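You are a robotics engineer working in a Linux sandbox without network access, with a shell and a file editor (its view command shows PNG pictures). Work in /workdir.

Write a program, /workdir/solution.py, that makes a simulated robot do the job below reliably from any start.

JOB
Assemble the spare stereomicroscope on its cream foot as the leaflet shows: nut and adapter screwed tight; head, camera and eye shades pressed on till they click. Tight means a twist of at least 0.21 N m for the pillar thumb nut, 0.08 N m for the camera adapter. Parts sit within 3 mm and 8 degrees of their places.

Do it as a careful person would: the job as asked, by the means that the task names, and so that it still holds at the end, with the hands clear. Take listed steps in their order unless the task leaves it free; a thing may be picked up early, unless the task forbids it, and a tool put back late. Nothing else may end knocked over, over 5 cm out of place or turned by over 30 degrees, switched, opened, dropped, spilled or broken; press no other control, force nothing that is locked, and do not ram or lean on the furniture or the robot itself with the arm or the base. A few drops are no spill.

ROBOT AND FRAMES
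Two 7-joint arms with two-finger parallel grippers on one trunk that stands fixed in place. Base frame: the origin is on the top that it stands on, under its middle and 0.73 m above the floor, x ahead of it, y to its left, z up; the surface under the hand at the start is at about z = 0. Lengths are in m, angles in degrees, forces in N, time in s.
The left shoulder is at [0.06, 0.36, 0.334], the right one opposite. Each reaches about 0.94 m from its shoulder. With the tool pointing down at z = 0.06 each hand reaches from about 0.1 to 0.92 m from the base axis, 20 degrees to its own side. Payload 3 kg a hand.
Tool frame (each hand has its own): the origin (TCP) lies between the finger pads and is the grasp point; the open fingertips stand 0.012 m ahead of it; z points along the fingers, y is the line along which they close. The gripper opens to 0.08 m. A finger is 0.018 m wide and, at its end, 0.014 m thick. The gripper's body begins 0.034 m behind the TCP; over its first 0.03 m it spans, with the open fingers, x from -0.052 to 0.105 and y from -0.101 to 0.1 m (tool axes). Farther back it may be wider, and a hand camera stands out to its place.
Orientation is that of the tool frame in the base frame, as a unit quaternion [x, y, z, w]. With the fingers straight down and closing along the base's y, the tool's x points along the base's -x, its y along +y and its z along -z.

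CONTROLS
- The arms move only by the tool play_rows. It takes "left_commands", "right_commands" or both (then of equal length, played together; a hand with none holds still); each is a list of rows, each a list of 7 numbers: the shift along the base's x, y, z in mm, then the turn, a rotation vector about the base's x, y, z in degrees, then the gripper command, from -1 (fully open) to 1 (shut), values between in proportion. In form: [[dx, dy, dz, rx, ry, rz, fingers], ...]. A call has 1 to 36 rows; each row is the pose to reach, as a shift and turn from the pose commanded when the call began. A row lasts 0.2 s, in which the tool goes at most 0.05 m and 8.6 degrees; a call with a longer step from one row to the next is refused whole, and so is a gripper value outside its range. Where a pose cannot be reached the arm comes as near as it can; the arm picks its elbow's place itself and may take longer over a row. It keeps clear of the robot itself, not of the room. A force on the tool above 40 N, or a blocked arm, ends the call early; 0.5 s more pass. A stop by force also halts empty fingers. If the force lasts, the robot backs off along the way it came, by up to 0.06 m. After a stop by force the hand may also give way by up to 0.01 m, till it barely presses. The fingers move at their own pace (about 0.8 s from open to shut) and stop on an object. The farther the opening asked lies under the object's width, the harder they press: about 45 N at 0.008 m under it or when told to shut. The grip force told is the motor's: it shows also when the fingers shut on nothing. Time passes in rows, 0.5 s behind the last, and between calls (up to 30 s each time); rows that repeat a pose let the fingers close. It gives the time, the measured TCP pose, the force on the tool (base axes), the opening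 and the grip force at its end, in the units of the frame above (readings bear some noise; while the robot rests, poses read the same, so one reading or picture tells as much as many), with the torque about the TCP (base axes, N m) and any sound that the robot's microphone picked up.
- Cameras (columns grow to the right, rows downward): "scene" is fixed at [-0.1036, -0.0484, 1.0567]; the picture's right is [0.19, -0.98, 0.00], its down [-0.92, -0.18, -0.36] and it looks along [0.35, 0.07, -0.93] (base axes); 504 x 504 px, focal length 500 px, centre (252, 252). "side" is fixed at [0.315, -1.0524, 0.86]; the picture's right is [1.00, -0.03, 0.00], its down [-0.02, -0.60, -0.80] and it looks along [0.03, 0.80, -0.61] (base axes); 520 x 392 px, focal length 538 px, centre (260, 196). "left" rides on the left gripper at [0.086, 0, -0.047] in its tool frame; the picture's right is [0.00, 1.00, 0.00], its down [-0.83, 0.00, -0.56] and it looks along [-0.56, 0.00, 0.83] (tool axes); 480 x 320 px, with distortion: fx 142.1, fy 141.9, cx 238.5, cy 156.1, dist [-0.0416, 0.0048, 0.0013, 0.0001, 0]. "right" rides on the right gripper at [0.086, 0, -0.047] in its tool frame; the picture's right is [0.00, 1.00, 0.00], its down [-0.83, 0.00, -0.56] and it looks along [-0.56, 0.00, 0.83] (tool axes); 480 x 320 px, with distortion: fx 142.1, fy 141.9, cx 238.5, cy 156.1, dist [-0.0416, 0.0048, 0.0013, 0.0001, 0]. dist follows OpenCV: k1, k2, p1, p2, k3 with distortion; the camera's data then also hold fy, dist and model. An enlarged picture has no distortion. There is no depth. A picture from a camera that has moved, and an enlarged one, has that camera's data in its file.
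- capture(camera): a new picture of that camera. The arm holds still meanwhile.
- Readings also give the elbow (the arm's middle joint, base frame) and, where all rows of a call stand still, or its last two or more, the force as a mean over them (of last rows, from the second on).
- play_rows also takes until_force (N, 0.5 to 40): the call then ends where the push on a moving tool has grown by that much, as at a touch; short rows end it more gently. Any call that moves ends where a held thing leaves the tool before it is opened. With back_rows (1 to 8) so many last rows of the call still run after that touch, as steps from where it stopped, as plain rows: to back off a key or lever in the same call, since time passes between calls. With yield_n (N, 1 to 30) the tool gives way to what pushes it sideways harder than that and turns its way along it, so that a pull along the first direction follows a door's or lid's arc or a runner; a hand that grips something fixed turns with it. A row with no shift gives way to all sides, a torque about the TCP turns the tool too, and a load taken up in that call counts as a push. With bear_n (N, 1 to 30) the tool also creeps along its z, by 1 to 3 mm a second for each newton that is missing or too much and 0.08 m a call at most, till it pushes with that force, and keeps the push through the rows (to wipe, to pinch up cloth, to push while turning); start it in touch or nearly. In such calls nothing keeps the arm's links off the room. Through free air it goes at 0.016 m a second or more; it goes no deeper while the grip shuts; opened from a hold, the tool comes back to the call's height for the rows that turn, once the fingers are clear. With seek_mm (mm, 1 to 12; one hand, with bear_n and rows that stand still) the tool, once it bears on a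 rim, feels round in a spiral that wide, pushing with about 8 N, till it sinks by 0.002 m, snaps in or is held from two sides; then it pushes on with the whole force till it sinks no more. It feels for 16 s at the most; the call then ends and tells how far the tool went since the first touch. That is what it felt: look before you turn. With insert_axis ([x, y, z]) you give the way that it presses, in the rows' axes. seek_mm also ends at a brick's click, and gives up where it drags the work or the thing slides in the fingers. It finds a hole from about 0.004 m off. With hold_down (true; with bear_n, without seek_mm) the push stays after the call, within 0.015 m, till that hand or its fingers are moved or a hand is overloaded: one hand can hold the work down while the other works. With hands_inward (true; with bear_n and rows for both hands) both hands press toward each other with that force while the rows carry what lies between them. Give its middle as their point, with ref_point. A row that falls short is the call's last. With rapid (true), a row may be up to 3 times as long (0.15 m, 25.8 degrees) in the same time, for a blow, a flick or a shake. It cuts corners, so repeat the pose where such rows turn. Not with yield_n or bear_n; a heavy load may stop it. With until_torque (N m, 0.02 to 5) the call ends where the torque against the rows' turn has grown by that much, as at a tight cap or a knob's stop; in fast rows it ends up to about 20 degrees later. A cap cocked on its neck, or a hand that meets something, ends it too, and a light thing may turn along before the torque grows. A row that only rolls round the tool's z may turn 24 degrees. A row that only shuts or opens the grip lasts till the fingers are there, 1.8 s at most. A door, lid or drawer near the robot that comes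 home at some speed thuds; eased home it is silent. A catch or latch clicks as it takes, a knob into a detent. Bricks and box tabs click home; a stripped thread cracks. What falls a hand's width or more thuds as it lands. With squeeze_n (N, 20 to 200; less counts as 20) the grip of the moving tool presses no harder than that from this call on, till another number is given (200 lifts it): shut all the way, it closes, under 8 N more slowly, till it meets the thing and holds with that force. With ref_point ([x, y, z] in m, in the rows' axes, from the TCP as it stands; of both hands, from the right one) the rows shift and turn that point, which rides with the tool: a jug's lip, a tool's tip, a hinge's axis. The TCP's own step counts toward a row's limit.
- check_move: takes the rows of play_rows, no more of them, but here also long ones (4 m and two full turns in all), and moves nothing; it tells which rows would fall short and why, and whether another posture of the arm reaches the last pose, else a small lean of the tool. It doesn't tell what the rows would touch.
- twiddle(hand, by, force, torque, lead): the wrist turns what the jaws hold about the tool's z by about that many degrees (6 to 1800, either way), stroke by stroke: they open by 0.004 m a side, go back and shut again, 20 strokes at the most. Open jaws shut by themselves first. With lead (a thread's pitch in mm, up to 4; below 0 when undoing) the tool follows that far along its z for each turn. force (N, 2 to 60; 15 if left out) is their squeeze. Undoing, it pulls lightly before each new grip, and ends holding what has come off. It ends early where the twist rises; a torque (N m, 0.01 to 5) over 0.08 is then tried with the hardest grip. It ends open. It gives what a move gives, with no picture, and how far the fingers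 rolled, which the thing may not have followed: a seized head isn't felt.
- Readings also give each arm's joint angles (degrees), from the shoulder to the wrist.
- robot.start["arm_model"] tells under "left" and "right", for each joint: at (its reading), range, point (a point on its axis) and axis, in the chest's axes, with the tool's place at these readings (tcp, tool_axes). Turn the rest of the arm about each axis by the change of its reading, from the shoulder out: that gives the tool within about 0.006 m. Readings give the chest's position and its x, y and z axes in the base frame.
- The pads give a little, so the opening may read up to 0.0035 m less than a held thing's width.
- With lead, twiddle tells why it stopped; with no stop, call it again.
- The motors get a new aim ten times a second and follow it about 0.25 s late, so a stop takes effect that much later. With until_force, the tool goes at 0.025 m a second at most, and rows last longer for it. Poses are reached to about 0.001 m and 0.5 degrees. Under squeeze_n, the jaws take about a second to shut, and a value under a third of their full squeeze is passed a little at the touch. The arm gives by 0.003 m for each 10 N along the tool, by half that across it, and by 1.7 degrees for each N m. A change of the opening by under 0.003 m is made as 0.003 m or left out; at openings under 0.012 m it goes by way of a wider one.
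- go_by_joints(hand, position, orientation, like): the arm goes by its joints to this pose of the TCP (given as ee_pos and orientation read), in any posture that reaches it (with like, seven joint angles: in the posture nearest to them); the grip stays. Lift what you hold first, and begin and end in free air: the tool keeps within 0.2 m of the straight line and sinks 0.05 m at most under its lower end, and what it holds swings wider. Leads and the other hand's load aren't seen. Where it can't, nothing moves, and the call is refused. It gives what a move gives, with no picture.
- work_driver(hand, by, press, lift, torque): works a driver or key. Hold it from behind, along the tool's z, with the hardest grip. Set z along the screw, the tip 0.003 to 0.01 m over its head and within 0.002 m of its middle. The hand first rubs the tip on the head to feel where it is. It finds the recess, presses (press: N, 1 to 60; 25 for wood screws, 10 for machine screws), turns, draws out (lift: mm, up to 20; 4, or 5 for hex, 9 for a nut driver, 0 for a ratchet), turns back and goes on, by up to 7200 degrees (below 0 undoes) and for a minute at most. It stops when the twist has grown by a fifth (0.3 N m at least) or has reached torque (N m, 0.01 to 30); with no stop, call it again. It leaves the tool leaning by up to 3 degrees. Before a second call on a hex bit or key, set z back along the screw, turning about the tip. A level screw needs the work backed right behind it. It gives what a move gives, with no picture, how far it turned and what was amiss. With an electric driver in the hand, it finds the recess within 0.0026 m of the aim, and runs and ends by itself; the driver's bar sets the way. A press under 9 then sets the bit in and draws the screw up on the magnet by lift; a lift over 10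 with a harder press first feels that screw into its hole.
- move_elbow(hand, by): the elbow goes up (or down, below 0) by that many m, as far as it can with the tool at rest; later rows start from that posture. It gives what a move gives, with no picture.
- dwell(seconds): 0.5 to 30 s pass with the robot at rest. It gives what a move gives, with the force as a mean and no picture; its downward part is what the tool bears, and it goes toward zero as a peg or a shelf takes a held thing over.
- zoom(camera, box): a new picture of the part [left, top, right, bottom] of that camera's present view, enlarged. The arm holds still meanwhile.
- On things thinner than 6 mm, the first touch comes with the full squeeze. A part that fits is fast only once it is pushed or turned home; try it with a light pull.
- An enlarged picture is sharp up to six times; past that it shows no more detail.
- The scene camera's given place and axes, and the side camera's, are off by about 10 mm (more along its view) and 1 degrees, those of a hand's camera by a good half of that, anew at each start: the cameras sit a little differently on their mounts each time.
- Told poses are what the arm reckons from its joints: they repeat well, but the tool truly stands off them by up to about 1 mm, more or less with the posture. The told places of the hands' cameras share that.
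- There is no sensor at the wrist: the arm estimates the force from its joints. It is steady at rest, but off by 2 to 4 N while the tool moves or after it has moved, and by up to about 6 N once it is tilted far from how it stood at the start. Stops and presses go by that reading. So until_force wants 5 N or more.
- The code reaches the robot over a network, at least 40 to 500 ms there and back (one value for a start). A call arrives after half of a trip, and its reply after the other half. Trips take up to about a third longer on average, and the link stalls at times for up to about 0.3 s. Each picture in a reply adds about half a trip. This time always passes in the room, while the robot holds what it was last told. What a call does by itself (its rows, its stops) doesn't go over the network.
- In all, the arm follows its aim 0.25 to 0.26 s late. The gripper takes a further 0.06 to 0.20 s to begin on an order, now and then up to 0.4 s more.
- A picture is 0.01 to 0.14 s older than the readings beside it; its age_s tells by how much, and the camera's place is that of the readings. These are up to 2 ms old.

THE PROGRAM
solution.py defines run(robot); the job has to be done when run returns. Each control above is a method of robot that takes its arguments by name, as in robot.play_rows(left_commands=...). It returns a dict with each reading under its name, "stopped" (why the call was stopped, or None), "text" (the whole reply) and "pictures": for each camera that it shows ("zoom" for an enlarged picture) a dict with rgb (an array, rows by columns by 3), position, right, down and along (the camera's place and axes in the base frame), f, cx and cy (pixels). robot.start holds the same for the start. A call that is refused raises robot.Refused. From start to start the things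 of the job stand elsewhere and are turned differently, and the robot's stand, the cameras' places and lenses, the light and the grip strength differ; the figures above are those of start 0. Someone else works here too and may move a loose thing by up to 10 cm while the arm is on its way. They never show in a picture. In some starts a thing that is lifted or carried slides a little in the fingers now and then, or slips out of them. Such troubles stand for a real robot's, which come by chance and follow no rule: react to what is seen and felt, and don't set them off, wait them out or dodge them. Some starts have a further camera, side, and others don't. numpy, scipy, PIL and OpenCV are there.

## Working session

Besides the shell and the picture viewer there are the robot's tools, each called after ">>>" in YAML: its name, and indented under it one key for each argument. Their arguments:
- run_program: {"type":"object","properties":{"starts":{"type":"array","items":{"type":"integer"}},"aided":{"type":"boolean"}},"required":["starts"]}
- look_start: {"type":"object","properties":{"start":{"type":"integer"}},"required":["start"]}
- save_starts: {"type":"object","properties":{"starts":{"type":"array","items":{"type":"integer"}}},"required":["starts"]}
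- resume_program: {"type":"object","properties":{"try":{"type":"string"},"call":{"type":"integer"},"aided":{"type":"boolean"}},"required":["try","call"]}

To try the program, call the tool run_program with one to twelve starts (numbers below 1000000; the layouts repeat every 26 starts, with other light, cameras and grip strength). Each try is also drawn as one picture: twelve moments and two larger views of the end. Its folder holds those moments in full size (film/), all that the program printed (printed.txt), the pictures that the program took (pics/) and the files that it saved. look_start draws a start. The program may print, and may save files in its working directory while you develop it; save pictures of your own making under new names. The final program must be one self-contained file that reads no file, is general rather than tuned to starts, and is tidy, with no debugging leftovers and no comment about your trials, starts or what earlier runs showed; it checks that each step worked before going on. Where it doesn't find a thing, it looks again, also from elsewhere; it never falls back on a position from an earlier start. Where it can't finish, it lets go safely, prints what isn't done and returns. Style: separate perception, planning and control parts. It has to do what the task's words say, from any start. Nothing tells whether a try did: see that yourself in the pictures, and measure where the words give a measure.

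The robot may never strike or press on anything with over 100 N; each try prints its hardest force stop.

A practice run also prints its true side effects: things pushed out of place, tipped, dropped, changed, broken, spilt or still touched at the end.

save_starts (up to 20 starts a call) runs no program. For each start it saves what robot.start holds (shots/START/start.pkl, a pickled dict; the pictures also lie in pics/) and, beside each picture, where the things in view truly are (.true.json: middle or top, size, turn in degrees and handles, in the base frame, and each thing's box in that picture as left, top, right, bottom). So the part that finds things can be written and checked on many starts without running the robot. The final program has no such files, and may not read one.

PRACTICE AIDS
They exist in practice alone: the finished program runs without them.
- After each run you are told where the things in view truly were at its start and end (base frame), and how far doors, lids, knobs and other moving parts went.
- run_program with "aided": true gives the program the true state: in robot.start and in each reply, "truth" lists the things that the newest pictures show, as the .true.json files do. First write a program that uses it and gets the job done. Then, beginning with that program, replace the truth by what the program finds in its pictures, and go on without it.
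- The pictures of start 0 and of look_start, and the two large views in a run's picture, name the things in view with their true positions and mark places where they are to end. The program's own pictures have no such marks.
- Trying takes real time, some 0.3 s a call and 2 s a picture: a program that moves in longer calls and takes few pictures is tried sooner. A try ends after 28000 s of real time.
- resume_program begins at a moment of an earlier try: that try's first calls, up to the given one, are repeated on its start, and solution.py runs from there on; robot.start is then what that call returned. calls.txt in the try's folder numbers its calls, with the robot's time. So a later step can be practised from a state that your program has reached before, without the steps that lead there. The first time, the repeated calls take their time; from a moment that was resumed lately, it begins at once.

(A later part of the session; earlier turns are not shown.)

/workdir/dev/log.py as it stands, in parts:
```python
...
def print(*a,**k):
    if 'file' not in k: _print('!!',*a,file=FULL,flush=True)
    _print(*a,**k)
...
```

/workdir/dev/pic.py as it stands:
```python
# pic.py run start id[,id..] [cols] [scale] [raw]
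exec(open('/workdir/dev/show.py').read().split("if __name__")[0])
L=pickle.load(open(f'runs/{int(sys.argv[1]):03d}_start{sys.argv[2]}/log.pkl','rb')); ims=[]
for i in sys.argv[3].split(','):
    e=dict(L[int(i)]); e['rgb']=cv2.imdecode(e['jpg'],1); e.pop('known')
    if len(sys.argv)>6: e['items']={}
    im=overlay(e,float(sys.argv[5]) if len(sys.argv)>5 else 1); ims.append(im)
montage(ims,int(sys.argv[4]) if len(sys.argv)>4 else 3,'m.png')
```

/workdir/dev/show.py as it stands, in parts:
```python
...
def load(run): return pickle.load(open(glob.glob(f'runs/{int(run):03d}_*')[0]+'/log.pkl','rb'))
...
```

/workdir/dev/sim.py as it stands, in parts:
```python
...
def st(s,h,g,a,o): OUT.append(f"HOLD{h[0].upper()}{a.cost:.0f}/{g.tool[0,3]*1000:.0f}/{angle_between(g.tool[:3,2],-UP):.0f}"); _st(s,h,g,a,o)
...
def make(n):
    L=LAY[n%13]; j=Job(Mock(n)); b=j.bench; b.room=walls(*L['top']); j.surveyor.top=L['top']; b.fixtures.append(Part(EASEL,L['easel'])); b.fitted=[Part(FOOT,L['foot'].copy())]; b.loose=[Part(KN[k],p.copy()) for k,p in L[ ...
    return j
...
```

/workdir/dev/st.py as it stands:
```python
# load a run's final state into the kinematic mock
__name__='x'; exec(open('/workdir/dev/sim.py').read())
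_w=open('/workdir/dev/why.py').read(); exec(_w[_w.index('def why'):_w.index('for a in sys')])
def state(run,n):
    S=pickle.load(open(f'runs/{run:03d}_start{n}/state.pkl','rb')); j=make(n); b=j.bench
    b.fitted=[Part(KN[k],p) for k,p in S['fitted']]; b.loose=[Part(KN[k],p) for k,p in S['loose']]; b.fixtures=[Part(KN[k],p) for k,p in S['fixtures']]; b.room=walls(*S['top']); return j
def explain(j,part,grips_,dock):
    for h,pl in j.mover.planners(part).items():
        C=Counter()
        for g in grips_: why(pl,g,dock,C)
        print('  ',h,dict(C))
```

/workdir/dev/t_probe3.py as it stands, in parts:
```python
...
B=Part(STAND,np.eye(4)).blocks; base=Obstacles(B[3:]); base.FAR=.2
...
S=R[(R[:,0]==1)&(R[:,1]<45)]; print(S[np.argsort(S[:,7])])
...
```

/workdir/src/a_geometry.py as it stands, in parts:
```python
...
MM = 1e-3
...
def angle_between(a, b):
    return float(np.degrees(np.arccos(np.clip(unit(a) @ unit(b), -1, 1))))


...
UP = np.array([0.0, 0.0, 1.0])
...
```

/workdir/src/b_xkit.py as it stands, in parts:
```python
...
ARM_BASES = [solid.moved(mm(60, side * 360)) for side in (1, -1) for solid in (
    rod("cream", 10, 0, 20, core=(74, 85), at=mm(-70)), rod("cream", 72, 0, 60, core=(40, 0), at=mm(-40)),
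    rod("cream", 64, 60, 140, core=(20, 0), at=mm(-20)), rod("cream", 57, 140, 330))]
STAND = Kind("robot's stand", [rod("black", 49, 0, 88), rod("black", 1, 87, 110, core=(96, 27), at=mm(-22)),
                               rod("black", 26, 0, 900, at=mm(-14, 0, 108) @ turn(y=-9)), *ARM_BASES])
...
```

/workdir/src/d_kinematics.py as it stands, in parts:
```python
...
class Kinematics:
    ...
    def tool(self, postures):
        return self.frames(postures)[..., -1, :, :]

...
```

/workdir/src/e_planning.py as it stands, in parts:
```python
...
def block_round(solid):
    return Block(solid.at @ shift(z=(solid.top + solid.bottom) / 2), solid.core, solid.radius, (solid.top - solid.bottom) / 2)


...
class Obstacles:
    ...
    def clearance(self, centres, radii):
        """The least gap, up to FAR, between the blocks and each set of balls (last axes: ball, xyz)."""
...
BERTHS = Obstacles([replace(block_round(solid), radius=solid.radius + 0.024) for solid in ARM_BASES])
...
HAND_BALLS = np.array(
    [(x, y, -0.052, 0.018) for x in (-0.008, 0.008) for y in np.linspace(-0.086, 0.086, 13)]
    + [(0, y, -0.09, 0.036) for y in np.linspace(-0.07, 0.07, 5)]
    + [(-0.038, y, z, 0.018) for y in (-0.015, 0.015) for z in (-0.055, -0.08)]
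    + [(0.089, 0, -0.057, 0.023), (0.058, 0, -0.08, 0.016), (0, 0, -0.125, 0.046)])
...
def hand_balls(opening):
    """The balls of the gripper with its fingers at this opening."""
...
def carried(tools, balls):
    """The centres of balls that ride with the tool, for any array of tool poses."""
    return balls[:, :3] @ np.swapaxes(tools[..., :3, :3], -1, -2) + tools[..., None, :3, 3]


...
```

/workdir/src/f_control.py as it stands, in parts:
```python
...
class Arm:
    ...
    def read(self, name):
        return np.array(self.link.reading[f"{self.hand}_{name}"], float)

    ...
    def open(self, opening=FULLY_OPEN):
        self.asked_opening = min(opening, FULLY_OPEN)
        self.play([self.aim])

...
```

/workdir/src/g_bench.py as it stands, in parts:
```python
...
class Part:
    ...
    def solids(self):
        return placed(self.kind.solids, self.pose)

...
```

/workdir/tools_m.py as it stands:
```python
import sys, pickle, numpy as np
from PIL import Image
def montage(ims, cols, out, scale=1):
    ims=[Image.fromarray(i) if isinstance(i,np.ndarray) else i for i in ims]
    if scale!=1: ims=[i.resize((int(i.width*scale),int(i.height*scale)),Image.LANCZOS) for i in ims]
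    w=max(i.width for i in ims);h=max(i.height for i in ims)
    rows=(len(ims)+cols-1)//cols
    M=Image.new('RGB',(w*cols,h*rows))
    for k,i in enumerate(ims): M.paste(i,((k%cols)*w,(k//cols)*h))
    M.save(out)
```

```bash
cd /workdir; grep -a "^==\|^!!\|pick\|EXAM\|set down\|^follow True\|ROUTE\|bears_out.*col 0.[0-2]" runs/040_start4/detail.txt | sed -E 's/ +/ /g; s/\[ ?-?[0-9. -]+\] \[ ?-?[0-9. -]+\]$//; s/foot \[.*//' | cut -c1-150
```

```text
follow True [307.1 18. 0. 0. -0. 95.1]
 ROUTE right True 
== step 0 stage disc call 166 t 272.6 
 pick right [269. 141. 4.] up 1.00 grip [ 0. 0. 17.2 0. 15. 0. ] cost 1.0 0.0 0.2 
 v26 bears_out stage disc [ 0. 0. -0. -0. 0.1 -0. ] 0.93 col 0.26
!! stage disc: DROP
 ROUTE left True 
 EXAM stage disc [30, 31, 32] up [ 0. -0. 1.] [270. 140. 4.] sup 0.59 col [0.85, 0.86, 0.82]
 pick left [270. 140. 4.] up 1.00 grip [ 0. 0. 18.5 0. 15. 0. ] cost 2.2 0.9 0.2 
== step 1 stage clip call 268 t 479.7 
 pick right [255. 213. 9.] up 1.00 grip [ 0. 0. 16.5 23.5 -0. -178.5] cost 0.9 0.1 0.0 
!! stage clip: DROP
 EXAM stage clip [43, 44, 45] up [ 0. -0. 1.] [214. 221. 9.] sup 0.38 col [0.6, 0.8, 0.76]
 pick left [458. 98. 9.] up 1.00 grip [ 0. 0. 18. 23.5 -0. -178.5] cost 1.8 0.3 0.5 
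 ROUTE left True 
== step 2 stage clip call 365 t 701.2 
 pick right [214. 221. 9.] up 1.00 grip [ 0. 0. 16.5 23.5 -0. -178.5] cost 1.4 0.3 0.4 
!! stage clip: the right arm was held up: right hand out of reach, approached as far as the arm can
== step 3 stop collar call 414 t 794.9 
 pick right [362. 210. 12.] up 1.00 grip [ 0. 0. 26. 0. 0. 0.] cost 3.2 0.3 2.9 
!! stop collar: DROP
 ROUTE left True 
 ROUTE left True 
 ROUTE left True 
 EXAM stop collar [62, 63, 64] up [ 1. -0. 0.] [381. 239. 18.] sup 0.60 col [0.84, 0.89, 0.85]
 pick left [381. 239. 18.] up 0.00 grip [ 0. 0. 11.9 0. 70. 0. ] cost 5.5 0.9 0.6 
== step 4 focus arm call 501 t 968.7 
 pick right [ 59. 145. 24.] up 1.00 grip [ 0. 0. 48. 0. -15. 0.] cost 3.3 1.4 0.2 
!! focus arm: DROP
 ROUTE right True 
 ROUTE left True 
 EXAM focus arm [83, 84] up [ 0.01 0.16 -0.99] [-2. 83. 19.] sup 0.33 col [0.72, 0.32]
 pick left [-2. 83. 19.] up -0.99 grip [ 23.2 -0. -5. 177.3 -0. 31.3] cost 20.8 9.8 0.1 
!! focus arm: the focus arm is not where it was
 ROUTE left True 
 EXAM focus arm [90, 91] up [-0. 0.15 -0.99] [-2. 83. 20.] sup 0.32 col [0.73, 0.4]
 pick left [-2. 83. 20.] up -0.99 grip [ 21.5 -0. -0.3 177.3 -0. 31.3] cost 21.8 9.5 0.1 
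 ROUTE left True 
 set down left [460. 155.6 49.6 171.8 0. 0. ]
 pick right [460. 200. 19.] up -0.99 grip [-15. 0. -2.2 173.9 -0. -46.6] cost 11.2 0.6 0.6 
 v96 bears_out focus arm [-0. 0.1 -0. -0. -0.1 -0.1] 0.47 col 0.25
!! focus arm: the focus arm is not where it was
 ROUTE left True 
 EXAM focus arm [100, 101, 102] up [ 0. 0.14 -0.99] [459. 199. 19.] sup 0.29 col [0.64, 0.74, 0.71]
 pick left [459. 199. 19.] up -0.99 grip [ -9.8 0. -5.2 173.9 -0. -46.6] cost 14.0 3.0 1.0 
 set down left [193.6 249.3 32.9 3.2 79. -0.7]
!! focus arm: the left arm was held up: stopped in row 6 (left hand): the held thing left the tool; the commanded pose is now the measured one
 EXAM focus arm [108, 109] up [0. 0. 1.] [244. 278. 24.] sup 0.58 col [0.54, 0.5]
 pick right [244. 278. 24.] up 1.00 grip [ 0. -36. 33. -0. -0. -90.] cost 8.1 1.5 0.6 
== step 5 pillar thumb nut call 929 t 1885.6 
 pick right [117. 31. 10.] up 1.00 grip [ 0. 0. 16.5 0. 30. 0. ] cost 5.3 3.6 0.2 
!! pillar thumb nut: DROP
 ROUTE left True 
 ROUTE left True 
 ROUTE left True 
 EXAM pillar thumb nut [120, 121, 122] up [ 0. -0. -1.] [144. 11. 9.] sup 0.51 col [0.92, 0.92, 0.89]
 pick left [144. 11. 9.] up -1.00 grip [ 6. -0. 4.5 0. 180. 0. ] cost 8.3 3.6 0.0 
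 ROUTE left True 
 set down left [460. 200. 19. 0. 180. 0.]
 pick left [460. 200. 10.] up -1.00 grip [ 12.7 -0. -0.5 0. 150. 0. ] cost 8.8 0.6 0.3 
 set down left [209.5 200. 15. 0. -90. 0. ]
 pick left [200. 200. 15.] up 0.00 grip [ 9.8 -0. 11.2 0. 80. 0. ] cost 10.1 4.1 1.1 
== step 6 focus wheel call 1069 t 2400.1 
 pick left [305. 347. 10.] up 1.00 grip [ 0. 0. 18. 0. 45. 0.] cost 4.3 0.0 2.0 
!! focus wheel: DROP
 EXAM focus wheel [142, 143] up [-0.03 0.01 -1. ] [270. 323. 8.] sup 0.54 col [0.86, 0.84]
 pick left [430. -10. 10.] up 1.00 grip [ 0. 0. 18. 0. 15. 0.] cost 7.5 0.5 3.3 
== step 7 focus wheel call 1148 t 2572.4 
 pick right [270. 323. 8.] up -1.00 grip [ 7.5 0. -3. 0. 150. 0. ] cost 6.2 0.4 0.5 
!! focus wheel: the focus wheel is not where it was
 EXAM focus wheel [154, 155] up [0.04 0.01 1. ] [269. 323. 9.] sup 0.32 col [0.73, 0.7]
 pick left [269. 323. 9.] up 1.00 grip [ 0. 0. 18. 0. 45. 0.] cost 4.4 0.2 2.0 
!! focus wheel: the focus wheel is not where it was
 EXAM focus wheel [160, 161] up [-0.04 -0.03 1. ] [270. 324. 9.] sup 0.29 col [0.69, 0.72]
 pick right [270. 324. 9.] up 1.00 grip [ 0. 0. 18. 0. 30. 0.] cost 5.8 0.1 1.1 
!! focus wheel: the focus wheel is not where it was
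 EXAM focus wheel [166, 167] up [-0.04 0.02 -1. ] [270. 323. 7.] sup 0.52 col [0.85, 0.83]
 pick left [270. 323. 7.] up -1.00 grip [ 5. 0. 1.3 0. 150. 0. ] cost 10.8 2.9 0.1 
 ROUTE left True 
 set down left [ 465. 180. 22.4 0. -104. 0. ]
!! focus wheel: the left arm was held up: stopped in row 3 (left hand): the held thing left the tool; the commanded pose is now the measured one
 EXAM focus wheel [173, 174, 175, 176] up [-0.04 0.02 -1. ] [291. 398. 9.] sup 0.41 col [0.72, 0.81, 0.8, 0.86]
 pick right [291. 398. 9.] up -1.00 grip [ 3.4 0. 0.6 0. 160. 0. ] cost 11.5 0.4 0.3 
 set down right [ 465. 180. 22.4 0. -104. 0. ]
 pick left [460. 180. 18.] up 0.00 grip [ 0. 0. 10. 0. -70. 0.] cost 11.0 0.0 1.0 
!! focus wheel: DROP
 EXAM focus wheel [185, 186, 187] up [ 1. 0. -0.] [486. 133. 18.] sup 0.59 col [0.65, 0.73, 0.69]
 pick right [486. 133. 18.] up -0.00 grip [ 0. 0. 10. 0. -40. 0.] cost 11.2 0.2 0.9 
 ROUTE left False 
!! focus wheel: the left arm has no free way to its parking place
 pick left [486. 133. 18.] up -0.00 grip [ 0. 0. 10. 0. -60. 0.] cost 14.1 0.9 0.2 
== step 8 light ring call 1494 t 3336.0 
 pick right [ 405. -395. 17.] up 1.00 grip [ 0. 0. 37. 0. 0. 0.] cost 1.2 1.0 0.2 
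!! light ring: DROP
 EXAM light ring [198, 199, 200] up [-0. 0. 1.] [ 438. -368. 17.] sup 0.57 col [0.83, 0.85, 0.81]
 pick left [ 438. -368. 17.] up 1.00 grip [ 0. 0. 37. 0. 15. 0.] cost 1.5 0.7 0.0 
 ROUTE left True 
== step 9 zoom objective call 1585 t 3505.4 
 pick left [ 154. -169. 44.] up 1.00 grip [ 0. 0. 77. 0. 0. 0.] cost 1.1 0.7 0.5 
!! zoom objective: DROP
 EXAM zoom objective [211] up [-0. -0. 1.] [ 155. -194. 43.] sup 0.61 col [0.7]
 pick right [ 155. -194. 43.] up 1.00 grip [ 0. 0. 77. 0. 42. 0.] cost 2.9 0.7 0.1 
== step 10 zoom ring call 1670 t 3648.6 
 pick left [ 192. -409. 10.] up 1.00 grip [ 0. 0. 18. 0. 42. 0.] cost 6.7 2.9 1.7 
!! zoom ring: DROP
 EXAM zoom ring [222] up [ 0. -0. 1.] [ 209. -406. 10.] sup 0.77 col [0.95]
 pick right [ 209. -406. 10.] up 1.00 grip [ 0. 0. 18. 0. 51. 0.] cost 7.5 3.3 1.7 
== step 11 binocular head call 1763 t 3834.5 
 pick left [ 303. -261. 35.] up 1.00 grip [ 0. 0. 40. 0. -0. 180.] cost 1.8 1.7 0.0 
!! binocular head: DROP
 EXAM binocular head [233, 234, 235] up [ 1. 0. -0.] [ 328. -169. 45.] sup 0.56 col [0.77, 0.86, 0.77]
 EXAM eye shade [236, 237] up [0.99 0. 0.14] [328. -90. 16.] sup 0.43 col [0.99, 0.96]
 pick right [ 328. -169. 45.] up -0.00 grip [14.8 0. 28.9 0. 80. 0. ] cost 7.1 1.6 0.3 
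!! binocular head: the microscope is not where it was
== step 12 camera adapter call 1885 t 4126.3 
 pick left [419. -80. 14.] up 0.00 grip [ 4.3 0. 18. 0. 120. 0. ] cost 7.2 2.7 0.1 
 set down left [540.5 200. 14.1 0. -90. 0. ]
 pick left [520. 200. 14.] up 0.00 grip [ 3.9 0. 22. 0. 75. 0. ] cost 4.6 0.3 0.5 
!! camera adapter: DROP
follow True [306.2 17.9 0. 0. 0. 95.3]
 ROUTE left True 
 EXAM camera adapter [252, 253, 254] up [ 1. -0. 0.] [469. 169. 14.] sup 0.49 col [0.88, 0.86, 0.9]
 pick left [469. 169. 14.] up 0.00 grip [ -2.8 0. 23.8 0. -45. 0. ] cost 6.6 0.2 1.2 
== step 13 camera call 2025 t 4561.7 
 pick right [ 513. -409. 17.] up 1.00 grip [ 0. 0. 26. 0. 0. 0.] cost 0.2 0.2 0.1 
!! camera: DROP
follow True [306.4 17.9 0. 0. 0. 95.2]
 EXAM camera [268, 269, 270] up [-0. -0. 1.] [ 539. -434. 17.] sup 0.63 col [0.79, 0.69, 0.77]
 pick right [ 539. -434. 17.] up 1.00 grip [ 0. 0. 26. 0. 15. 0.] cost 3.9 0.1 0.0 
== step 14 eyepiece call 2112 t 4730.4 
 pick left [ 413. -288. 25.] up 1.00 grip [ 0. 0. 37. 0. 0. 0.] cost 0.5 0.1 0.5 
!! eyepiece: DROP
 ROUTE right True 
 EXAM eyepiece [280, 281, 282] up [ 1. 0. -0.01] [ 386. -289. 15.] sup 0.51 col [0.9, 0.79, 0.88]
 pick right [ 386. -289. 15.] up -0.01 grip [ 1. 0. 30.5 0. 100. 0. ] cost 5.8 0.4 1.1 
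== step 15 eyepiece call 2204 t 4905.8 
 pick left [ 137. -255. 25.] up 1.00 grip [ 0. 0. 37. 0. 51. 0.] cost 4.8 2.2 0.1 
!! eyepiece: DROP
 pick right [ 127. -268. 25.] up 1.00 grip [10. 0. 41. 0. 70. 0.] cost 7.3 0.9 1.0 
!! eyepiece: the right arm was held up: right hand out of reach, approached as far as the arm can
 pick left [ 127. -268. 25.] up 1.00 grip [ 8.7 0. 29.6 0. 60. 0. ] cost 9.3 1.2 0.3 
!! eyepiece: the left arm was held up: left hand out of reach, approached as far as the arm can
 pick right [ 127. -268. 25.] up 1.00 grip [ 5.3 0. 39.2 0. 70. 0. ] cost 10.4 1.2 1.1 
!! eyepiece: the right arm was held up: right hand out of reach, approached as far as the arm can
 pick left [ 127. -268. 25.] up 1.00 grip [ 5.7 0. 34.7 0. 60. 0. ] cost 12.4 1.5 0.2 
!! eyepiece: the left arm was held up: left hand out of reach, approached as far as the arm can
 pick right [ 127. -268. 25.] up 1.00 grip [ 0.6 0. 37.5 0. 70. 0. ] cost 13.5 1.4 1.2 
!! eyepiece: the right arm was held up: right hand out of reach, approached as far as the arm can
 pick left [ 127. -268. 25.] up 1.00 grip [10. 0. 37.2 0. 60. 0. ] cost 15.5 1.2 0.1 
!! eyepiece: the left arm was held up: left hand out of reach, approached as far as the arm can
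 pick right [ 127. -268. 25.] up 1.00 grip [ 4.3 0. 27.1 0. 60. 0. ] cost 16.9 3.1 0.5 
!! eyepiece: the fingers met something on their way to the eyepiece
!! Stopped: the eyepiece could not be fitted. Not fitted: eyepiece, eye shade, eye shade.
!! calls 2480 t 5457.5 cpu 892
```

```bash
cd /workdir; f=runs/040_start4/detail.txt; grep -a "^==" $f | sed -E 's/ +/ /g' | awk '{print $3,$(NF-4),$(NF-3),$(NF-2),$NF}' | tr '\n' ';'; echo; grep -a "find_assembly\|^follow" $f | sed -E 's/ +/ /g' | tail -22 | cut -c1-100; grep -a -B7 "^!! stage clip: the right\|^!! focus arm: the left\|^!! focus wheel: the left" $f | sed -E 's/ +/ /g' | cut -c1-210
```

```text
0 [308. 18. 95.2] 0.0;1 [307.4 17.7 95.2] 0.0;2 [307.5 17.4 95.2] 0.0;3 [306.9 18.2 95.4] 0.0;4 [308.2 19.2 95.4] 0.0;5 [307.5 18.2 95.4] 0.0;6 [307.9 18.6 95.4] 0.0;7 [309.5 14.7 95.3] 0.0;8 [307.3 17.6 95.4] 0.0;9 [307.9 18.4 95.2] 0.0;10 [307.7 17.6 95.2] 0.0;11 [307. 17.2 94.9] 0.0;12 [310.2 20.1 97.7] 0.0;13 [309.7 16.3 100.3] 0.1;14 [307.5 17.4 95.5] 5.2;15 [306.8 15.7 95.1] 5.6;
 v203 find_assembly assembly [ 0.8 -0.7 -0. -0. -0. -0.2] 0.54 
follow False [307.9 18.4 0. 0. 0. 95.2]
 v214 find_assembly assembly [-0.8 0.3 0. 0. 0. -0. ] 0.73 
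follow False [307.7 17.6 0. 0. 0. 95.2]
 v225 find_assembly assembly [-0.3 0.7 0. 0. -0. -0.2] 0.61 
follow False [307. 17.2 0. 0. 0. 94.9]
 v240 find_assembly assembly [ 2.3 -1.1 0. 0. 0. 3. ] 0.0 
follow False [307. 17.2 0. 0. 0. 94.9]
 v242 find_assembly assembly [ 2.6 -3.4 -0. 0. 0. 2.8] 0.46 
follow True [306.2 17.9 0. 0. 0. 95.3]
 v257 find_assembly assembly [-1.9 -3.3 -0.1 0. 0. 5.1] 0.48 
follow True [306.4 17.9 0. 0. 0. 95.2]
 v273 find_assembly assembly [-0.6 -1.1 0. -0. -0. 0.3] 0.45 
follow False [307.5 17.4 0. 0. 0. 95.5]
 v285 find_assembly assembly [-1.6 0.9 0. -0. -0. -0.4] 0.54 
follow False [306.8 15.7 0. 0. 0. 95.1]
follow False [306.8 15.7 0. 0. 0. 95.1]
follow False [306.8 15.7 0. 0. 0. 95.1]
follow False [306.8 15.7 0. 0. 0. 95.1]
follow False [306.8 15.7 0. 0. 0. 95.1]
follow False [306.8 15.7 0. 0. 0. 95.1]
follow False [306.8 15.7 0. 0. 0. 95.1]
 v51 find_loose stage clip [-0.1 -0.5 0. 0. -0. -0.8] 0.78 
 v51 bears_out stage clip [-0. 0. 0.1 0. -0. -0. ] 0.79 col 0.89
 v52 find_loose stage clip [-0.2 -0.2 -0.3 0. 0. 0.2] 0.73 
 v52 bears_out stage clip [ 0.1 -0. -0.2 0. -0. -0. ] 0.77 col 0.81
 feel 380 8 free [-0.5 0. 0. -0.1 -0. -0. ] [ 2.5 -0.2 -0.3]
 closed 381 15.7 32.7
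 # 383 play_rows {'right hand out of reach, approached as far as the arm can': "row 5 (row 5: the arm would meet the robot's body; short by 0.003 m and 5.0 degrees)"}
!! stage clip: the right arm was held up: right hand out of reach, approached as far as the arm can
--
 v103 bears_out focus arm [-0. -0. 0.1 0. 0. 0. ] 0.39 col 0.85
 v104 find_loose focus arm [-0.6 -0.6 -0.3 0. 0. -0.8] 0.39 
 v104 bears_out focus arm [ 0.1 0. -0.6 -0.1 -0.2 0.3] 0.45 col 0.87
 feel 851 8 free [-0.1 -0.3 0.5 -0.1 -0.2 0.2] [ 2.3 -2. -0.6]
 closed 852 34.2 32.8
 set down left [193.6 249.3 32.9 3.2 79. -0.7]
 # 860 play_rows stopped in row 6 (left hand): the held thing left the tool; the commanded pose is now the measured one {}
!! focus arm: the left arm was held up: stopped in row 6 (left hand): the held thing left the tool; the commanded pose is now the measured one
--
 v168 bears_out focus wheel [-0.3 -0.1 0.5 0. -0. -0. ] 0.32 col 0.81
 v169 find_loose focus wheel [ 0.3 -0.3 0.3 0. -0. 0.4] 0.27 
 v169 bears_out focus wheel [ 0.2 0. 0.1 0. -0. 0. ] 0.29 col 0.79
 feel 1324 8 free [ 0. -0.5 -0.5 -0.1 -0.2 0.3] [1.8 1.2 1.9]
 closed 1325 37.0 32.7
 set down left [ 465. 180. 22.4 0. -104. 0. ]
 # 1327 play_rows stopped in row 3 (left hand): the held thing left the tool; the commanded pose is now the measured one {}
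!! focus wheel: the left arm was held up: stopped in row 3 (left hand): the held thing left the tool; the commanded pose is now the measured one
--
 closed 1418 36.5 32.8
!! focus wheel: DROP
follow False [309.5 14.7 0. 0. 0. 95.3]
 EXAM focus wheel [185, 186, 187] up [ 1. 0. -0.] [486. 133. 18.] sup 0.59 col [0.65, 0.73, 0.69]
loose 11 [('camera adapter', 419, -80), ('focus wheel', 486, 133)] missing [] top [-0.05 -0.62 0.73 0.54] easel [array([ 510.8, -142.8, 3.8])]
 pick right [486. 133. 18.] up -0.00 grip [ 0. 0. 10. 0. -40. 0.] cost 11.2 0.2 0.9 [ 63. 47. -3. 84. -43. 79. -45.] [ 2. 8. 24. 158. 71. 63. 69.]
 ROUTE left False [ 91. 17. -59. 139. 25. 35. 107.] [ 0. -45. 0. 120. 0. 105. 0.]
!! focus wheel: the left arm has no free way to its parking place
```

```bash
cd /workdir; python3 dev/pic.py 40 4 142,143,166,167,83,84,100,101,120 3 0.9 raw
```

```text
(no output)
```

View /workdir/m.png

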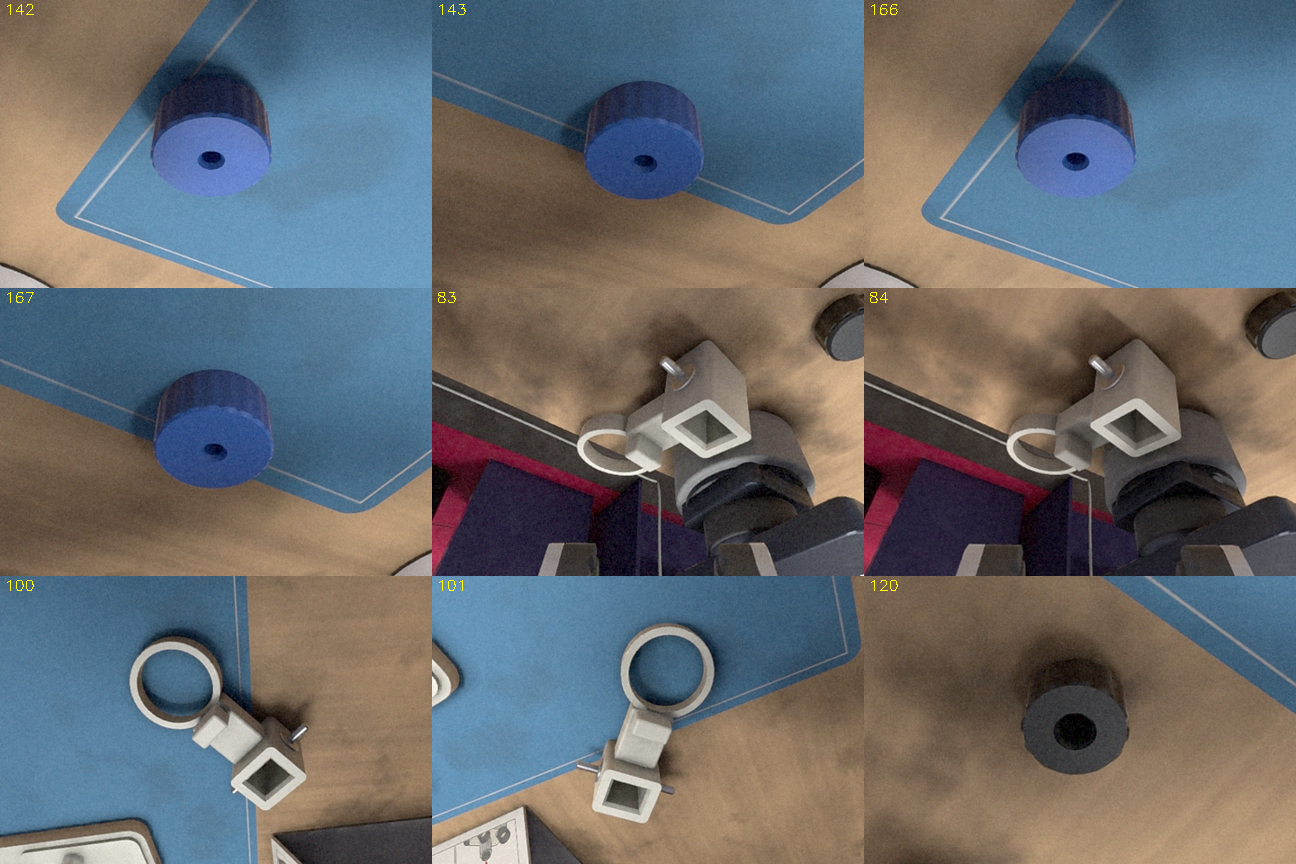

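```bash
cd /workdir; python3 dev/pic.py 40 4 166,168,169,100,101,104 3 1.3
```

```text
Traceback (most recent call last):
  File "/workdir/dev/pic.py", line 7, in <module>
    im=overlay(e,float(sys.argv[5]) if len(sys.argv)>5 else 1); ims.append(im)
  File "<string>", line 9, in overlay
ValueError: too many values to unpack (expected 2)
```

View /workdir/m.png

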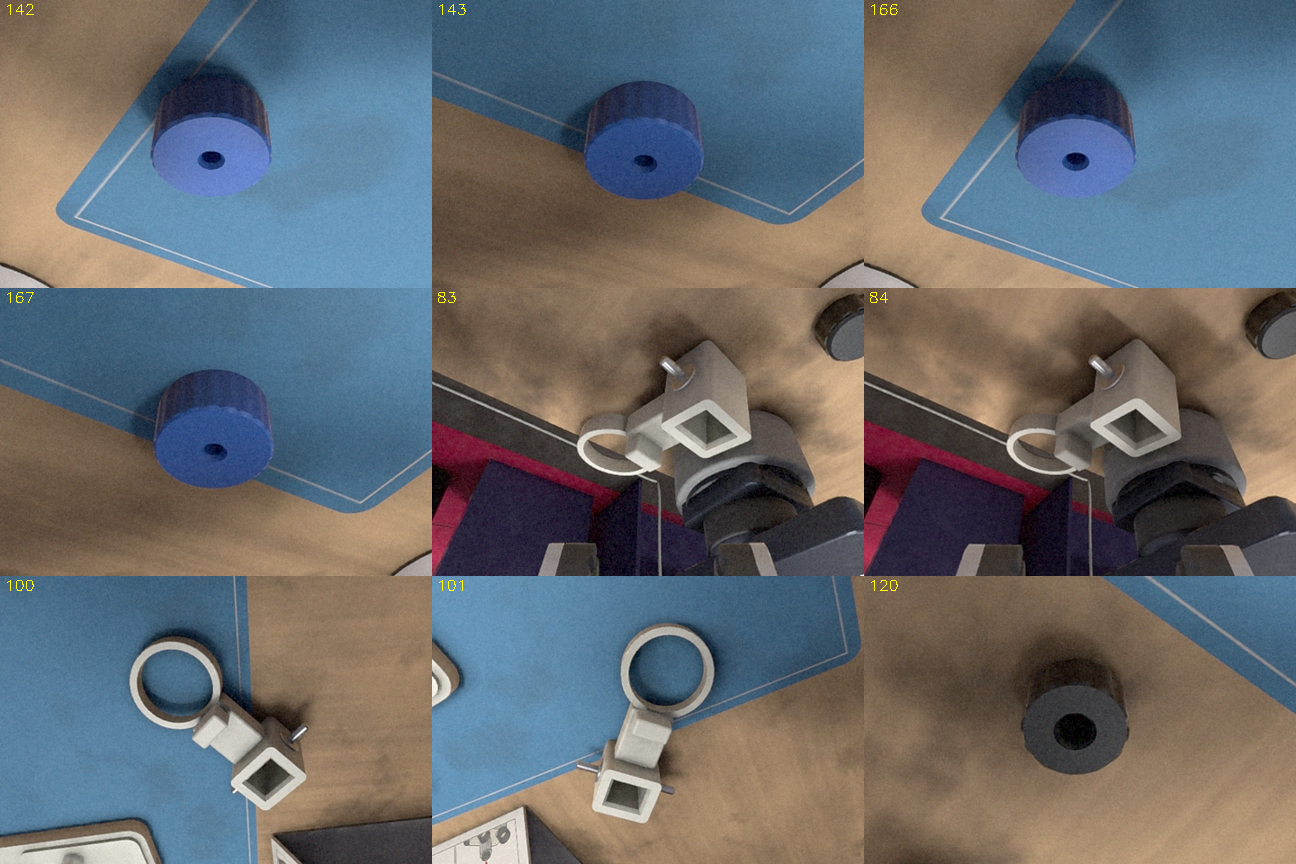

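```bash
cd /workdir; sed -n 6,40p dev/show.py
```

```text
def tw(T): t=twist_between(np.eye(4),T); return np.append(t[:3]/MM,np.degrees(t[3:])).round(1)
def overlay(e,scale=1,gain=1.3,label=True):
    v=View(e,e['pose']); im=cv2.resize(np.clip(255*(e['rgb']/255*gain)**.75,0,255).astype('u1'),None,fx=scale,fy=scale,interpolation=cv2.INTER_CUBIC)
    parts=[Part(KN[n],p) for n,p in e['items']]
    for p in parts:
        v.cover=[s for o in parts if o is not p for s in o.solids]
        for u,w in (v.outline(p.kind.solids,p.pose,9)[1].reshape(-1,2)*scale).astype(int): im[w:w+2,u:u+2]=(255,0,0)
    if label: cv2.putText(im,e['tag'],(4,14),0,.5,(255,255,0),1)
    return im
def load(run): return pickle.load(open(glob.glob(f'runs/{int(run):03d}_*')[0]+'/log.pkl','rb'))
if __name__=='__main__' and len(sys.argv)>2:
    L=load(sys.argv[1]); tags=sys.argv[2].split(',')
    sel=[dict(e,tag=f"{i} {e['tag']}") for i,e in enumerate(L) if e['tag'] in tags or tags==['all'] or str(i) in tags]
    sel=eval('sel['+(sys.argv[3] if len(sys.argv)>3 else ':')+']'); cols=int(sys.argv[4]) if len(sys.argv)>4 else 4; sc=float(sys.argv[5]) if len(sys.argv)>5 else 1
    print(len(L),len(sel)); montage([overlay(e,sc) for e in sel[:24]],cols,'m.png')
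```

```bash
cd /workdir; sed -i "s/for n,p in e\['items'\]\]/for n,p in dict(e['items']).items()]/" dev/show.py; python3 dev/pic.py 40 4 166,168,169,100,101,104 3 1.0
```

```text
(no output)
```

View /workdir/m.png

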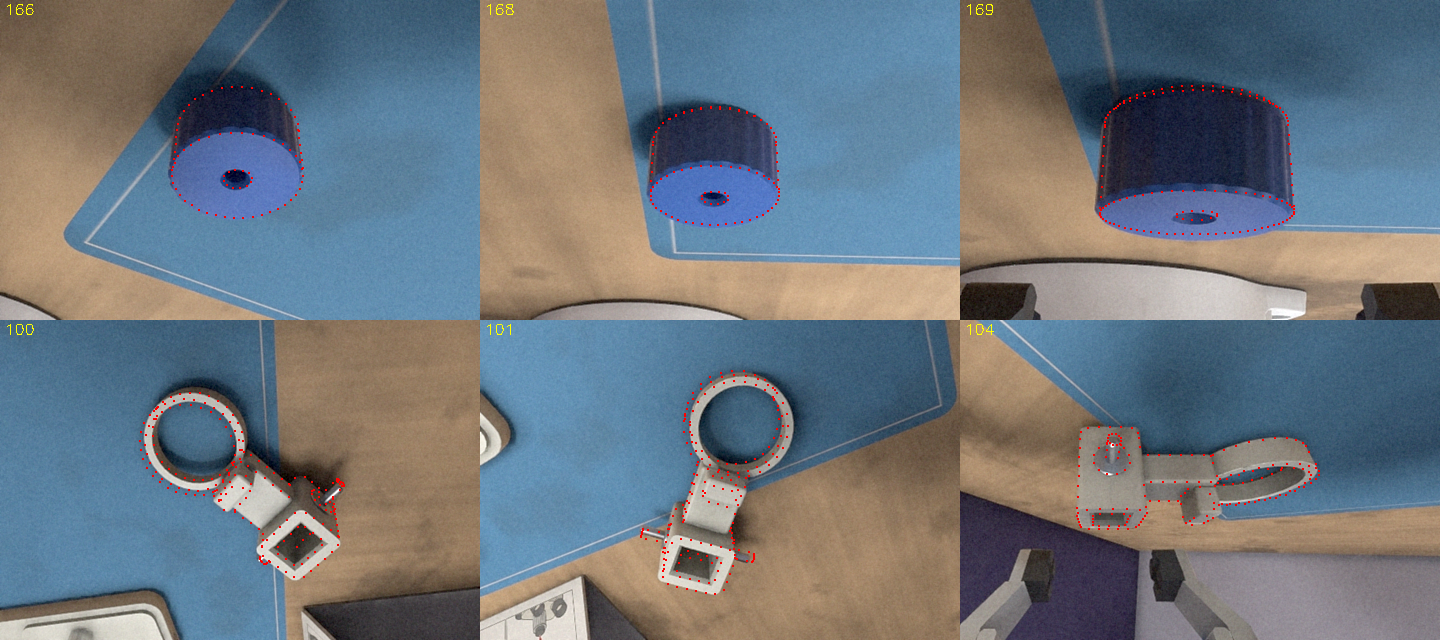

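```bash
cd /workdir; f=runs/040_start4/detail.txt; awk '/== step 15/{p=1} p' $f | grep -a "pick\|#\|feel\|EXAM\|^loose\|find_loose" | sed -E 's/ +/ /g; s/hand out of reach, approached as far as the arm can//' | cut -c1-200; sed -n '381,384p' runs/040_start4/calls.txt | cut -c1-300; ls runs/040_start4; ls dev; grep -a -h "would meet" runs/*/detail.txt | sed -E 's/.*would meet/meet/; s/; short.*//' | sort | uniq -c
```

```text
 pick left [ 137. -255. 25.] up 1.00 grip [ 0. 0. 37. 0. 51. 0.] cost 4.8 2.2 0.1 [ 76. 29. -3. 114. 74. 54. 47.] [ 50. 32. -2. 78. -8. 126. -47.]
 v288 find_loose eyepiece [ 0.6 0.2 -0. -0. 0. -0. ] 0.73 
 v289 find_loose eyepiece [-0.1 0.1 -0.2 0. 0. -0. ] 0.7 
 feel 2217 8 free [-0.7 0.2 0.5 -0.2 -0.1 -0.4] [1.7 2.5 3.1]
loose 3 [('eye shade', 328, -90)] missing [] top [-0.05 -0.62 0.73 0.54] easel [array([ 510.8, -142.8, 3.8])]
 pick right [ 127. -268. 25.] up 1.00 grip [10. 0. 41. 0. 70. 0.] cost 7.3 0.9 1.0 [ 25. 4. 13. 161. 8. 85. 3.] [ 73. 57. -4. 71. -56. 95. -47.]
 # 2259 play_rows {'right ': "row 20 (row 20: the arm would meet the robot's body; short by 0.006 m and 1.0 degrees)"}
loose 3 [('eye shade', 328, -90)] missing [] top [-0.05 -0.62 0.73 0.54] easel [array([ 510.8, -142.8, 3.8])]
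 pick left [ 127. -268. 25.] up 1.00 grip [ 8.7 0. 29.6 0. 60. 0. ] cost 9.3 1.2 0.3 [ 73. 33. -2. 112. 80. 60. 41.] [ 3. 25. 3. 123. 42. 81. 25.]
 # 2296 play_rows {'left ': "row 17 (row 17: the arm would meet the robot's body; short by 0.011 m and 1.0 degrees)"}
loose 3 [('eye shade', 328, -90)] missing [] top [-0.05 -0.62 0.73 0.54] easel [array([ 510.8, -142.8, 3.8])]
 pick right [ 127. -268. 25.] up 1.00 grip [ 5.3 0. 39.2 0. 70. 0. ] cost 10.4 1.2 1.1 [ 24. 4. 15. 162. 8. 84. 3.] [ 73. 57. -5. 72. -55. 94. -47.]
 # 2331 play_rows {'right ': "row 18 (row 18: the arm would meet the robot's body; short by 0.011 m and 1.0 degrees)"}
loose 3 [('eye shade', 328, -90)] missing [] top [-0.05 -0.62 0.73 0.54] easel [array([ 510.8, -142.8, 3.8])]
 pick left [ 127. -268. 25.] up 1.00 grip [ 5.7 0. 34.7 0. 60. 0. ] cost 12.4 1.5 0.2 [ 58. 33. 15. 113. 74. 54. 43.] [ 5. 24. 1. 124. 43. 82. 25.]
 # 2367 play_rows {'left ': "row 32 (row 32: the arm would meet the robot's body; short by 0.015 m and 2.0 degrees)"}
loose 3 [('eye shade', 328, -90)] missing [] top [-0.05 -0.62 0.73 0.54] easel [array([ 510.8, -142.8, 3.8])]
 pick right [ 127. -268. 25.] up 1.00 grip [ 0.6 0. 37.5 0. 70. 0. ] cost 13.5 1.4 1.2 [ 23. 4. 16. 163. 8. 83. 3.] [ 74. 56. -6. 73. -55. 93. -47.]
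 # 2400 play_rows {'right ': "row 18 (row 18: the arm would meet the robot's body; short by 0.016 m and 2.0 degrees)"}
loose 3 [('eye shade', 328, -90)] missing [] top [-0.05 -0.62 0.73 0.54] easel [array([ 510.8, -142.8, 3.8])]
 pick left [ 127. -268. 25.] up 1.00 grip [10. 0. 37.2 0. 60. 0. ] cost 15.5 1.2 0.1 [ 68. 37. 2. 103. 65. 71. 43.] [ 5. 24. 0. 123. 42. 83. 25.]
 # 2438 play_rows {'left ': "row 16 (row 16: the arm would meet the robot's body; short by 0.019 m and 2.0 degrees)"}
loose 3 [('eye shade', 328, -90)] missing [] top [-0.05 -0.62 0.73 0.54] easel [array([ 510.8, -142.8, 3.8])]
 pick right [ 127. -268. 25.] up 1.00 grip [ 4.3 0. 27.1 0. 60. 0. ] cost 16.9 3.1 0.5 [ 24. 17. 12. 151. 3. 72. 5.] [ 71. 53. -4. 76. -50. 85. -47.]
 v311 find_loose eyepiece [ 0.3 0.3 -0. -0. 0. -0. ] 0.69 
 v312 find_loose eyepiece [ 0.3 0.4 0.4 -0. -0. 0. ] 0.6 
 # 2477 play_rows {'right ': "row 7 (row 7: the arm would meet the robot's body; short by 0.007 m and 0.0 degrees)"}
 feel 2477 8 HALT [ -0.5 -0. -11.6 -0.1 -0. -0. ] [-0.8 -1.9 0.1]
 # 2478 play_rows {'right ': "row 1 (row 1: the arm would meet the robot's body; short by 0.004 m and 0.0 degrees)"}
 feel 2478 8 HALT [ -0.5 -0.1 -11.7 -0.1 -0. -0. ] [-0.9 -1.8 0.1]
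381 734.8 s play_rows
382 737.2 s play_rows
383 739.1 s play_rows
384 745.5 s play_rows
calls.txt
detail.txt
exams.pkl
film
film.png
log.pkl
pics
printed.txt
solution.py
state.pkl
ba.pkl
ba.py
base0.py
base1.py
cache.py
cor0.pkl
d.sh
drop.py
ed.py
emb.py
emb_out.py
exp.py
exp1.py
exp_collect.py
exp_probe.py
exp_survey.py
exp_under.py
find_all.sh
job1.py
layouts.pkl
lib.py
log.py
mock.py
pic.py
probe_data.pkl
rect.py
s.sh
shapes.txt
shapes0.py
show.py
sim.py
sim_all.sh
st.py
stand.py
sv.py
t.py
t_dbg.py
t_easel.py
t_find.py
t_kin.py
t_match.py
t_mount.py
t_null.py
t_probe.py
t_probe2.py
t_probe3.py
t_rests.py
t_room.py
t_route.py
t_spare.py
t_x.py
vis.py
why.py
     14 meet the robot's body
```

```bash
cd /workdir; cat dev/exp_probe.py | cut -c1-260; cat dev/t_probe3.py | cut -c1-260; cat > dev/t_x.py <<'EOF'
exec(open('/workdir/dev/st.py').read())
j=make(4)
for h,q,ok in (('left',[76,29,-3,114,74,54,47],1),('right',[25,4,13,161,8,85,3],0),('left',[73,33,-2,112,80,60,41],0),('right',[24,4,15,162,8,84,3],0),('left',[58,33,15,113,74,54,43],0),('left',[68,37,2,103,65,71,43],0),('right',[24,17,12,151,3,72,5],1)):
    k=j.mover.arms[h].kinematics; T=k.tool(np.array(q,float)); B=HAND_BALLS; c=carried(T,B)
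    O=Obstacles([block_round(s) for s in ARM_BASES]); O.FAR=.2; d=O.clearance(c[:,None],B[:,3:4]); S=Obstacles([block_round(s) for s in STAND.solids[:3]]); S.FAR=.2; e=S.clearance(c[:,None],B[:,3:4])
    print(h,ok,(T[:3,3]*1000).round(),'z',T[:3,2].round(2),'y',T[:3,1].round(2),'base',round(d.min()*1000),(B[d.argmin()]*1000).round(),(c[d.argmin()]*1000).round(),'stand',round(e.min()*1000))
EOF
python3 dev/t_x.py
```

```text
import pickle
def run(robot):
    link=Link(robot); bench=Bench(); m=Mover(link,bench); out=[]
    for arm in m.arms.values(): arm.move(shift(-0.04,0,0.14)@arm.aim)
    bench.room=[unseen(0.1)]+walls((0,-1),(0.72,0.6))
    rng=np.random.default_rng(1)
    for hand,by in (('right',0.36),('left',0.36),('left',-0.36)):
        arm=m.arms[hand]; side=np.sign(by)
        for az in (-110,-85,-60,-30,0,30,60):
            a=az*side
            for lean,spin in ((45,0),(45,180),(70,0),(20,90),(45,90)):
                d=np.array([np.cos(np.radians(a)),np.sin(np.radians(a)),0]); heading_=np.clip(az,-60,30)*side
                R=turn(z=heading_)@turn(y=lean)@FINGERS_DOWN@turn(z=spin)
                high=shift(*(np.array([.06,by,.17])+d*.2+[.04,0,0]))@R
                if not m.visit(hand,[high,shift(.05,0,0)@high]): continue
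                for k in range(3):
                    a2=a+rng.uniform(-12,12); d=np.array([np.cos(np.radians(a2)),np.sin(np.radians(a2)),0]); z=rng.uniform(0.016,0.04)
                    Rk=turn(z=rng.uniform(-15,15))@R
                    path=[shift(*(np.array([.06,by,z])+d*r))@Rk for r in np.arange(0.21,0.06,-0.005)]
                    rows=[[*(q-arm.aim)[:3,3]/MM,*rotation_between(arm.aim,q),-1] for q in path]
                    rep=robot.check_move(**{hand+'_commands':np.round(rows,3).tolist()})
                    out.append(dict(hand=hand,q=arm.posture,aim=arm.aim,path=path,text=rep['text'],open=arm.opening))
            arm.open(0.08 if az%60 else 0.03)
    pickle.dump(out,open('probe.pkl','wb')); print(len(out))
exec(open('/workdir/dev/show.py').read().split("if __name__")[0])
import re
P=pickle.load(open('runs/033_start1/probe.pkl','rb'))+pickle.load(open('runs/032_start1/probe.pkl','rb')); st=pickle.load(open('shots/1/start.pkl','rb'))
K={h:Kinematics(h,st) for h in HANDS}
B=Part(STAND,np.eye(4)).blocks; base=Obstacles(B[3:]); base.FAR=.2
n=len(HAND_BALLS); rows=[]; data=[]
for p in P:
    m=re.search(r'\(row (\d+): ([^;]*);',p['text']); op=p.get('open',.08); hb=hand_balls(op)
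    k=K[p['hand']]; pl=Planner(k,B)
    path=fine_path([p['aim'],p['path'][0]])[1:]; n0=len(path)-1; (Q,),(c,)=pl.foresee(p['q'][None],path+p['path'][1:]); Q=Q[:c]
    last=int(m[1])-1 if m else len(p['path'])
    for i in range(min(last+1,len(p['path']),len(Q)-n0)):
        if i==last and ('body' not in m[2] or i==0): continue
        q=Q[n0+i]; T=p['path'][i]; fr=k.frames(q); C=link_centres(fr,k.side); H=carried(T,hb)
        if abs(T[1,3])<.14: continue
        c=lambda o,s:float(o.clearance(H[s],hb[s,3]))*1000
        sel=LINK_OF_BALL>3; side=np.sign(T[1,3])
        data.append((i==last,T,op,q,p['hand']))
        rows.append((i==last,c(base,slice(n,None)),c(base,slice(0,n-3)),c(base,slice(n-3,n-1)),float(base.clearance(C[sel],LINK_RADII[sel]))*1000,op*1000,angle_between(T[:3,2],-UP),np.degrees(np.arctan2(side*T[1,3]-.36,T[0,3]-.06)),np.hypot(side*T[1,3]-.36,T[0
pickle.dump(data,open('dev/probe_data.pkl','wb'))
R=np.array(rows); np.set_printoptions(precision=0)
print('stop finger body camera arm open lean az r z own')
S=R[(R[:,0]==1)&(R[:,1]<45)]; print(S[np.argsort(S[:,7])])
ok=R[R[:,0]==0]
for j,name in enumerate(('finger','body','camera','arm')): print(name,np.sort(ok[:,1+j])[:16])
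left 1 [ 134. -258.  138.] z [-0.68 -0.39 -0.62] y [-0.49  0.87  0.  ] base 36 [ 89.   0. -57.  23.] [ 124. -263.  243.] stand 136
right 0 [ 137. -261.  142.] z [-0.82 -0.46 -0.34] y [-0.49  0.87  0.  ] base 67 [ 89.   0. -57.  23.] [ 157. -250.  245.] stand 136
left 0 [ 134. -262.  124.] z [-0.75 -0.43 -0.51] y [-0.5   0.87  0.  ] base 46 [ 89.   0. -57.  23.] [ 137. -261.  230.] stand 134
right 0 [ 130. -263.  139.] z [-0.81 -0.47 -0.34] y [-0.5   0.86  0.  ] base 61 [ 89.   0. -57.  23.] [ 151. -252.  242.] stand 134
left 0 [ 129. -262.  132.] z [-0.76 -0.43 -0.49] y [-0.5   0.87  0.01] base 44 [ 89.   0. -57.  23.] [ 134. -260.  237.] stand 133
left 0 [ 126. -265.  138.] z [-0.85 -0.21 -0.49] y [-0.25  0.97  0.01] base 41 [ 89.   0. -57.  23.] [ 133. -264.  244.] stand 151
right 1 [ 207. -225.   76.] z [-0.75 -0.43 -0.5 ] y [-0.5   0.87 -0.  ] base 124 [ 89.   0. -57.  23.] [ 211. -222.  182.] stand 143
```

```bash
cd /workdir; cat > dev/t_x.py <<'EOF'
exec(open('/workdir/dev/st.py').read())
D=pickle.load(open('dev/probe_data.pkl','rb')); R=[]
for stop,T,op,q,h in D:
    s=np.sign(T[1,3]); ax=np.array([.06,s*.36]); hb=hand_balls(.08); c=carried(T,hb); n=len(HAND_BALLS)
    r=lambda p:np.linalg.norm(np.atleast_2d(p)[:,:2]-ax,axis=1)
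    bulky=hb[:,3]>.015; m=BERTHS.clearance(c[bulky],hb[bulky,3]+7*MM*(hb[bulky,0]<.05))
    ho=hand_balls(round(op,3)); co=carried(T,ho)
    R.append((stop,r(T[:3,3])[0]*1000,T[2,3]*1000,(r(co[n:])-ho[n:,3]).min()*1000,m*1000,op*1000,angle_between(T[:3,2],-UP),np.degrees(np.arctan2(s*T[1,3]-.36,T[0,3]-.06)),(h=='left')==(s>0)))
R=np.array(R); np.set_printoptions(precision=0)
print('stop r z fingr berth open lean az own'); S=R[(R[:,0]==1)&(R[:,4]>8)]; print(len(S),(R[:,0]==1).sum()); print(S[np.argsort(S[:,7])][:30])
O=R[(R[:,0]==0)&(R[:,4]>0)]; print(O[np.argsort(O[:,1])][:12])
EOF
python3 dev/t_x.py
```

```text
stop r z fingr berth open lean az own
16 123
[[  1. 105.  19.  79.  13.  80.  70. -85.   0.]
 [  1. 125.  33. 102.  36.  80.  70. -82.   1.]
 [  1. 135.  31. 104.  41.  80.  70. -78.   0.]
 [  1. 110.  25.  95.  22.  80.  70. -74.   0.]
 [  1. 115.  34. 101.  27.  80.  70. -63.   1.]
 [  1. 105.  35.  99.  17.  80.  70. -57.   1.]
 [  1. 105.  23.  88.  15.  80.  70. -54.   0.]
 [  1. 115.  37. 102.  27.  80.  70. -51.   0.]
 [  1. 208.  23. 169.  11.  80.  30. -45.   0.]
 [  1. 110.  28.  97.  22.  30.  70. -38.   1.]
 [  1. 105.  25.  92.  17.  30.  70. -38.   0.]
 [  1. 115.  38. 101.  27.  30.  70. -38.   0.]
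 [  1. 115.  34. 101.  27.  30.  70. -36.   0.]
 [  1. 110.  27.  95.  22.  30.  70. -22.   0.]
 [  1. 100.  26.  91.  12.  80.  70.  -7.   1.]
 [  1. 110.  32.  98.  22.  80.  70.  -2.   1.]]
[[  0.  90.  16.  79.   2.  80.  70.  -3.   1.]
 [  0.  90.  17.  77.   2.  30.  70. -38.   0.]
 [  0.  90.  19.  84.   2.  80.  70. -66.   0.]
 [  0.  90.  18.  77.   2.  30.  70. -22.   0.]
 [  0.  95.  17.  82.   7.  30.  70. -38.   0.]
 [  0.  95.  20.  88.   7.  80.  70. -68.   0.]
 [  0.  95.  19.  88.   7.  80.  70. -66.   0.]
 [  0.  95.  20.  79.   7.  30.  70. -28.   1.]
 [  0.  95.  18.  77.   6.  80.  70. -67.   0.]
 [  0.  95.  16.  83.   7.  80.  70. -65.   0.]
 [  0.  95.  16.  83.   7.  80.  70.  -3.   1.]
 [  0.  95.  18.  82.   7.  30.  70. -22.   0.]]
```

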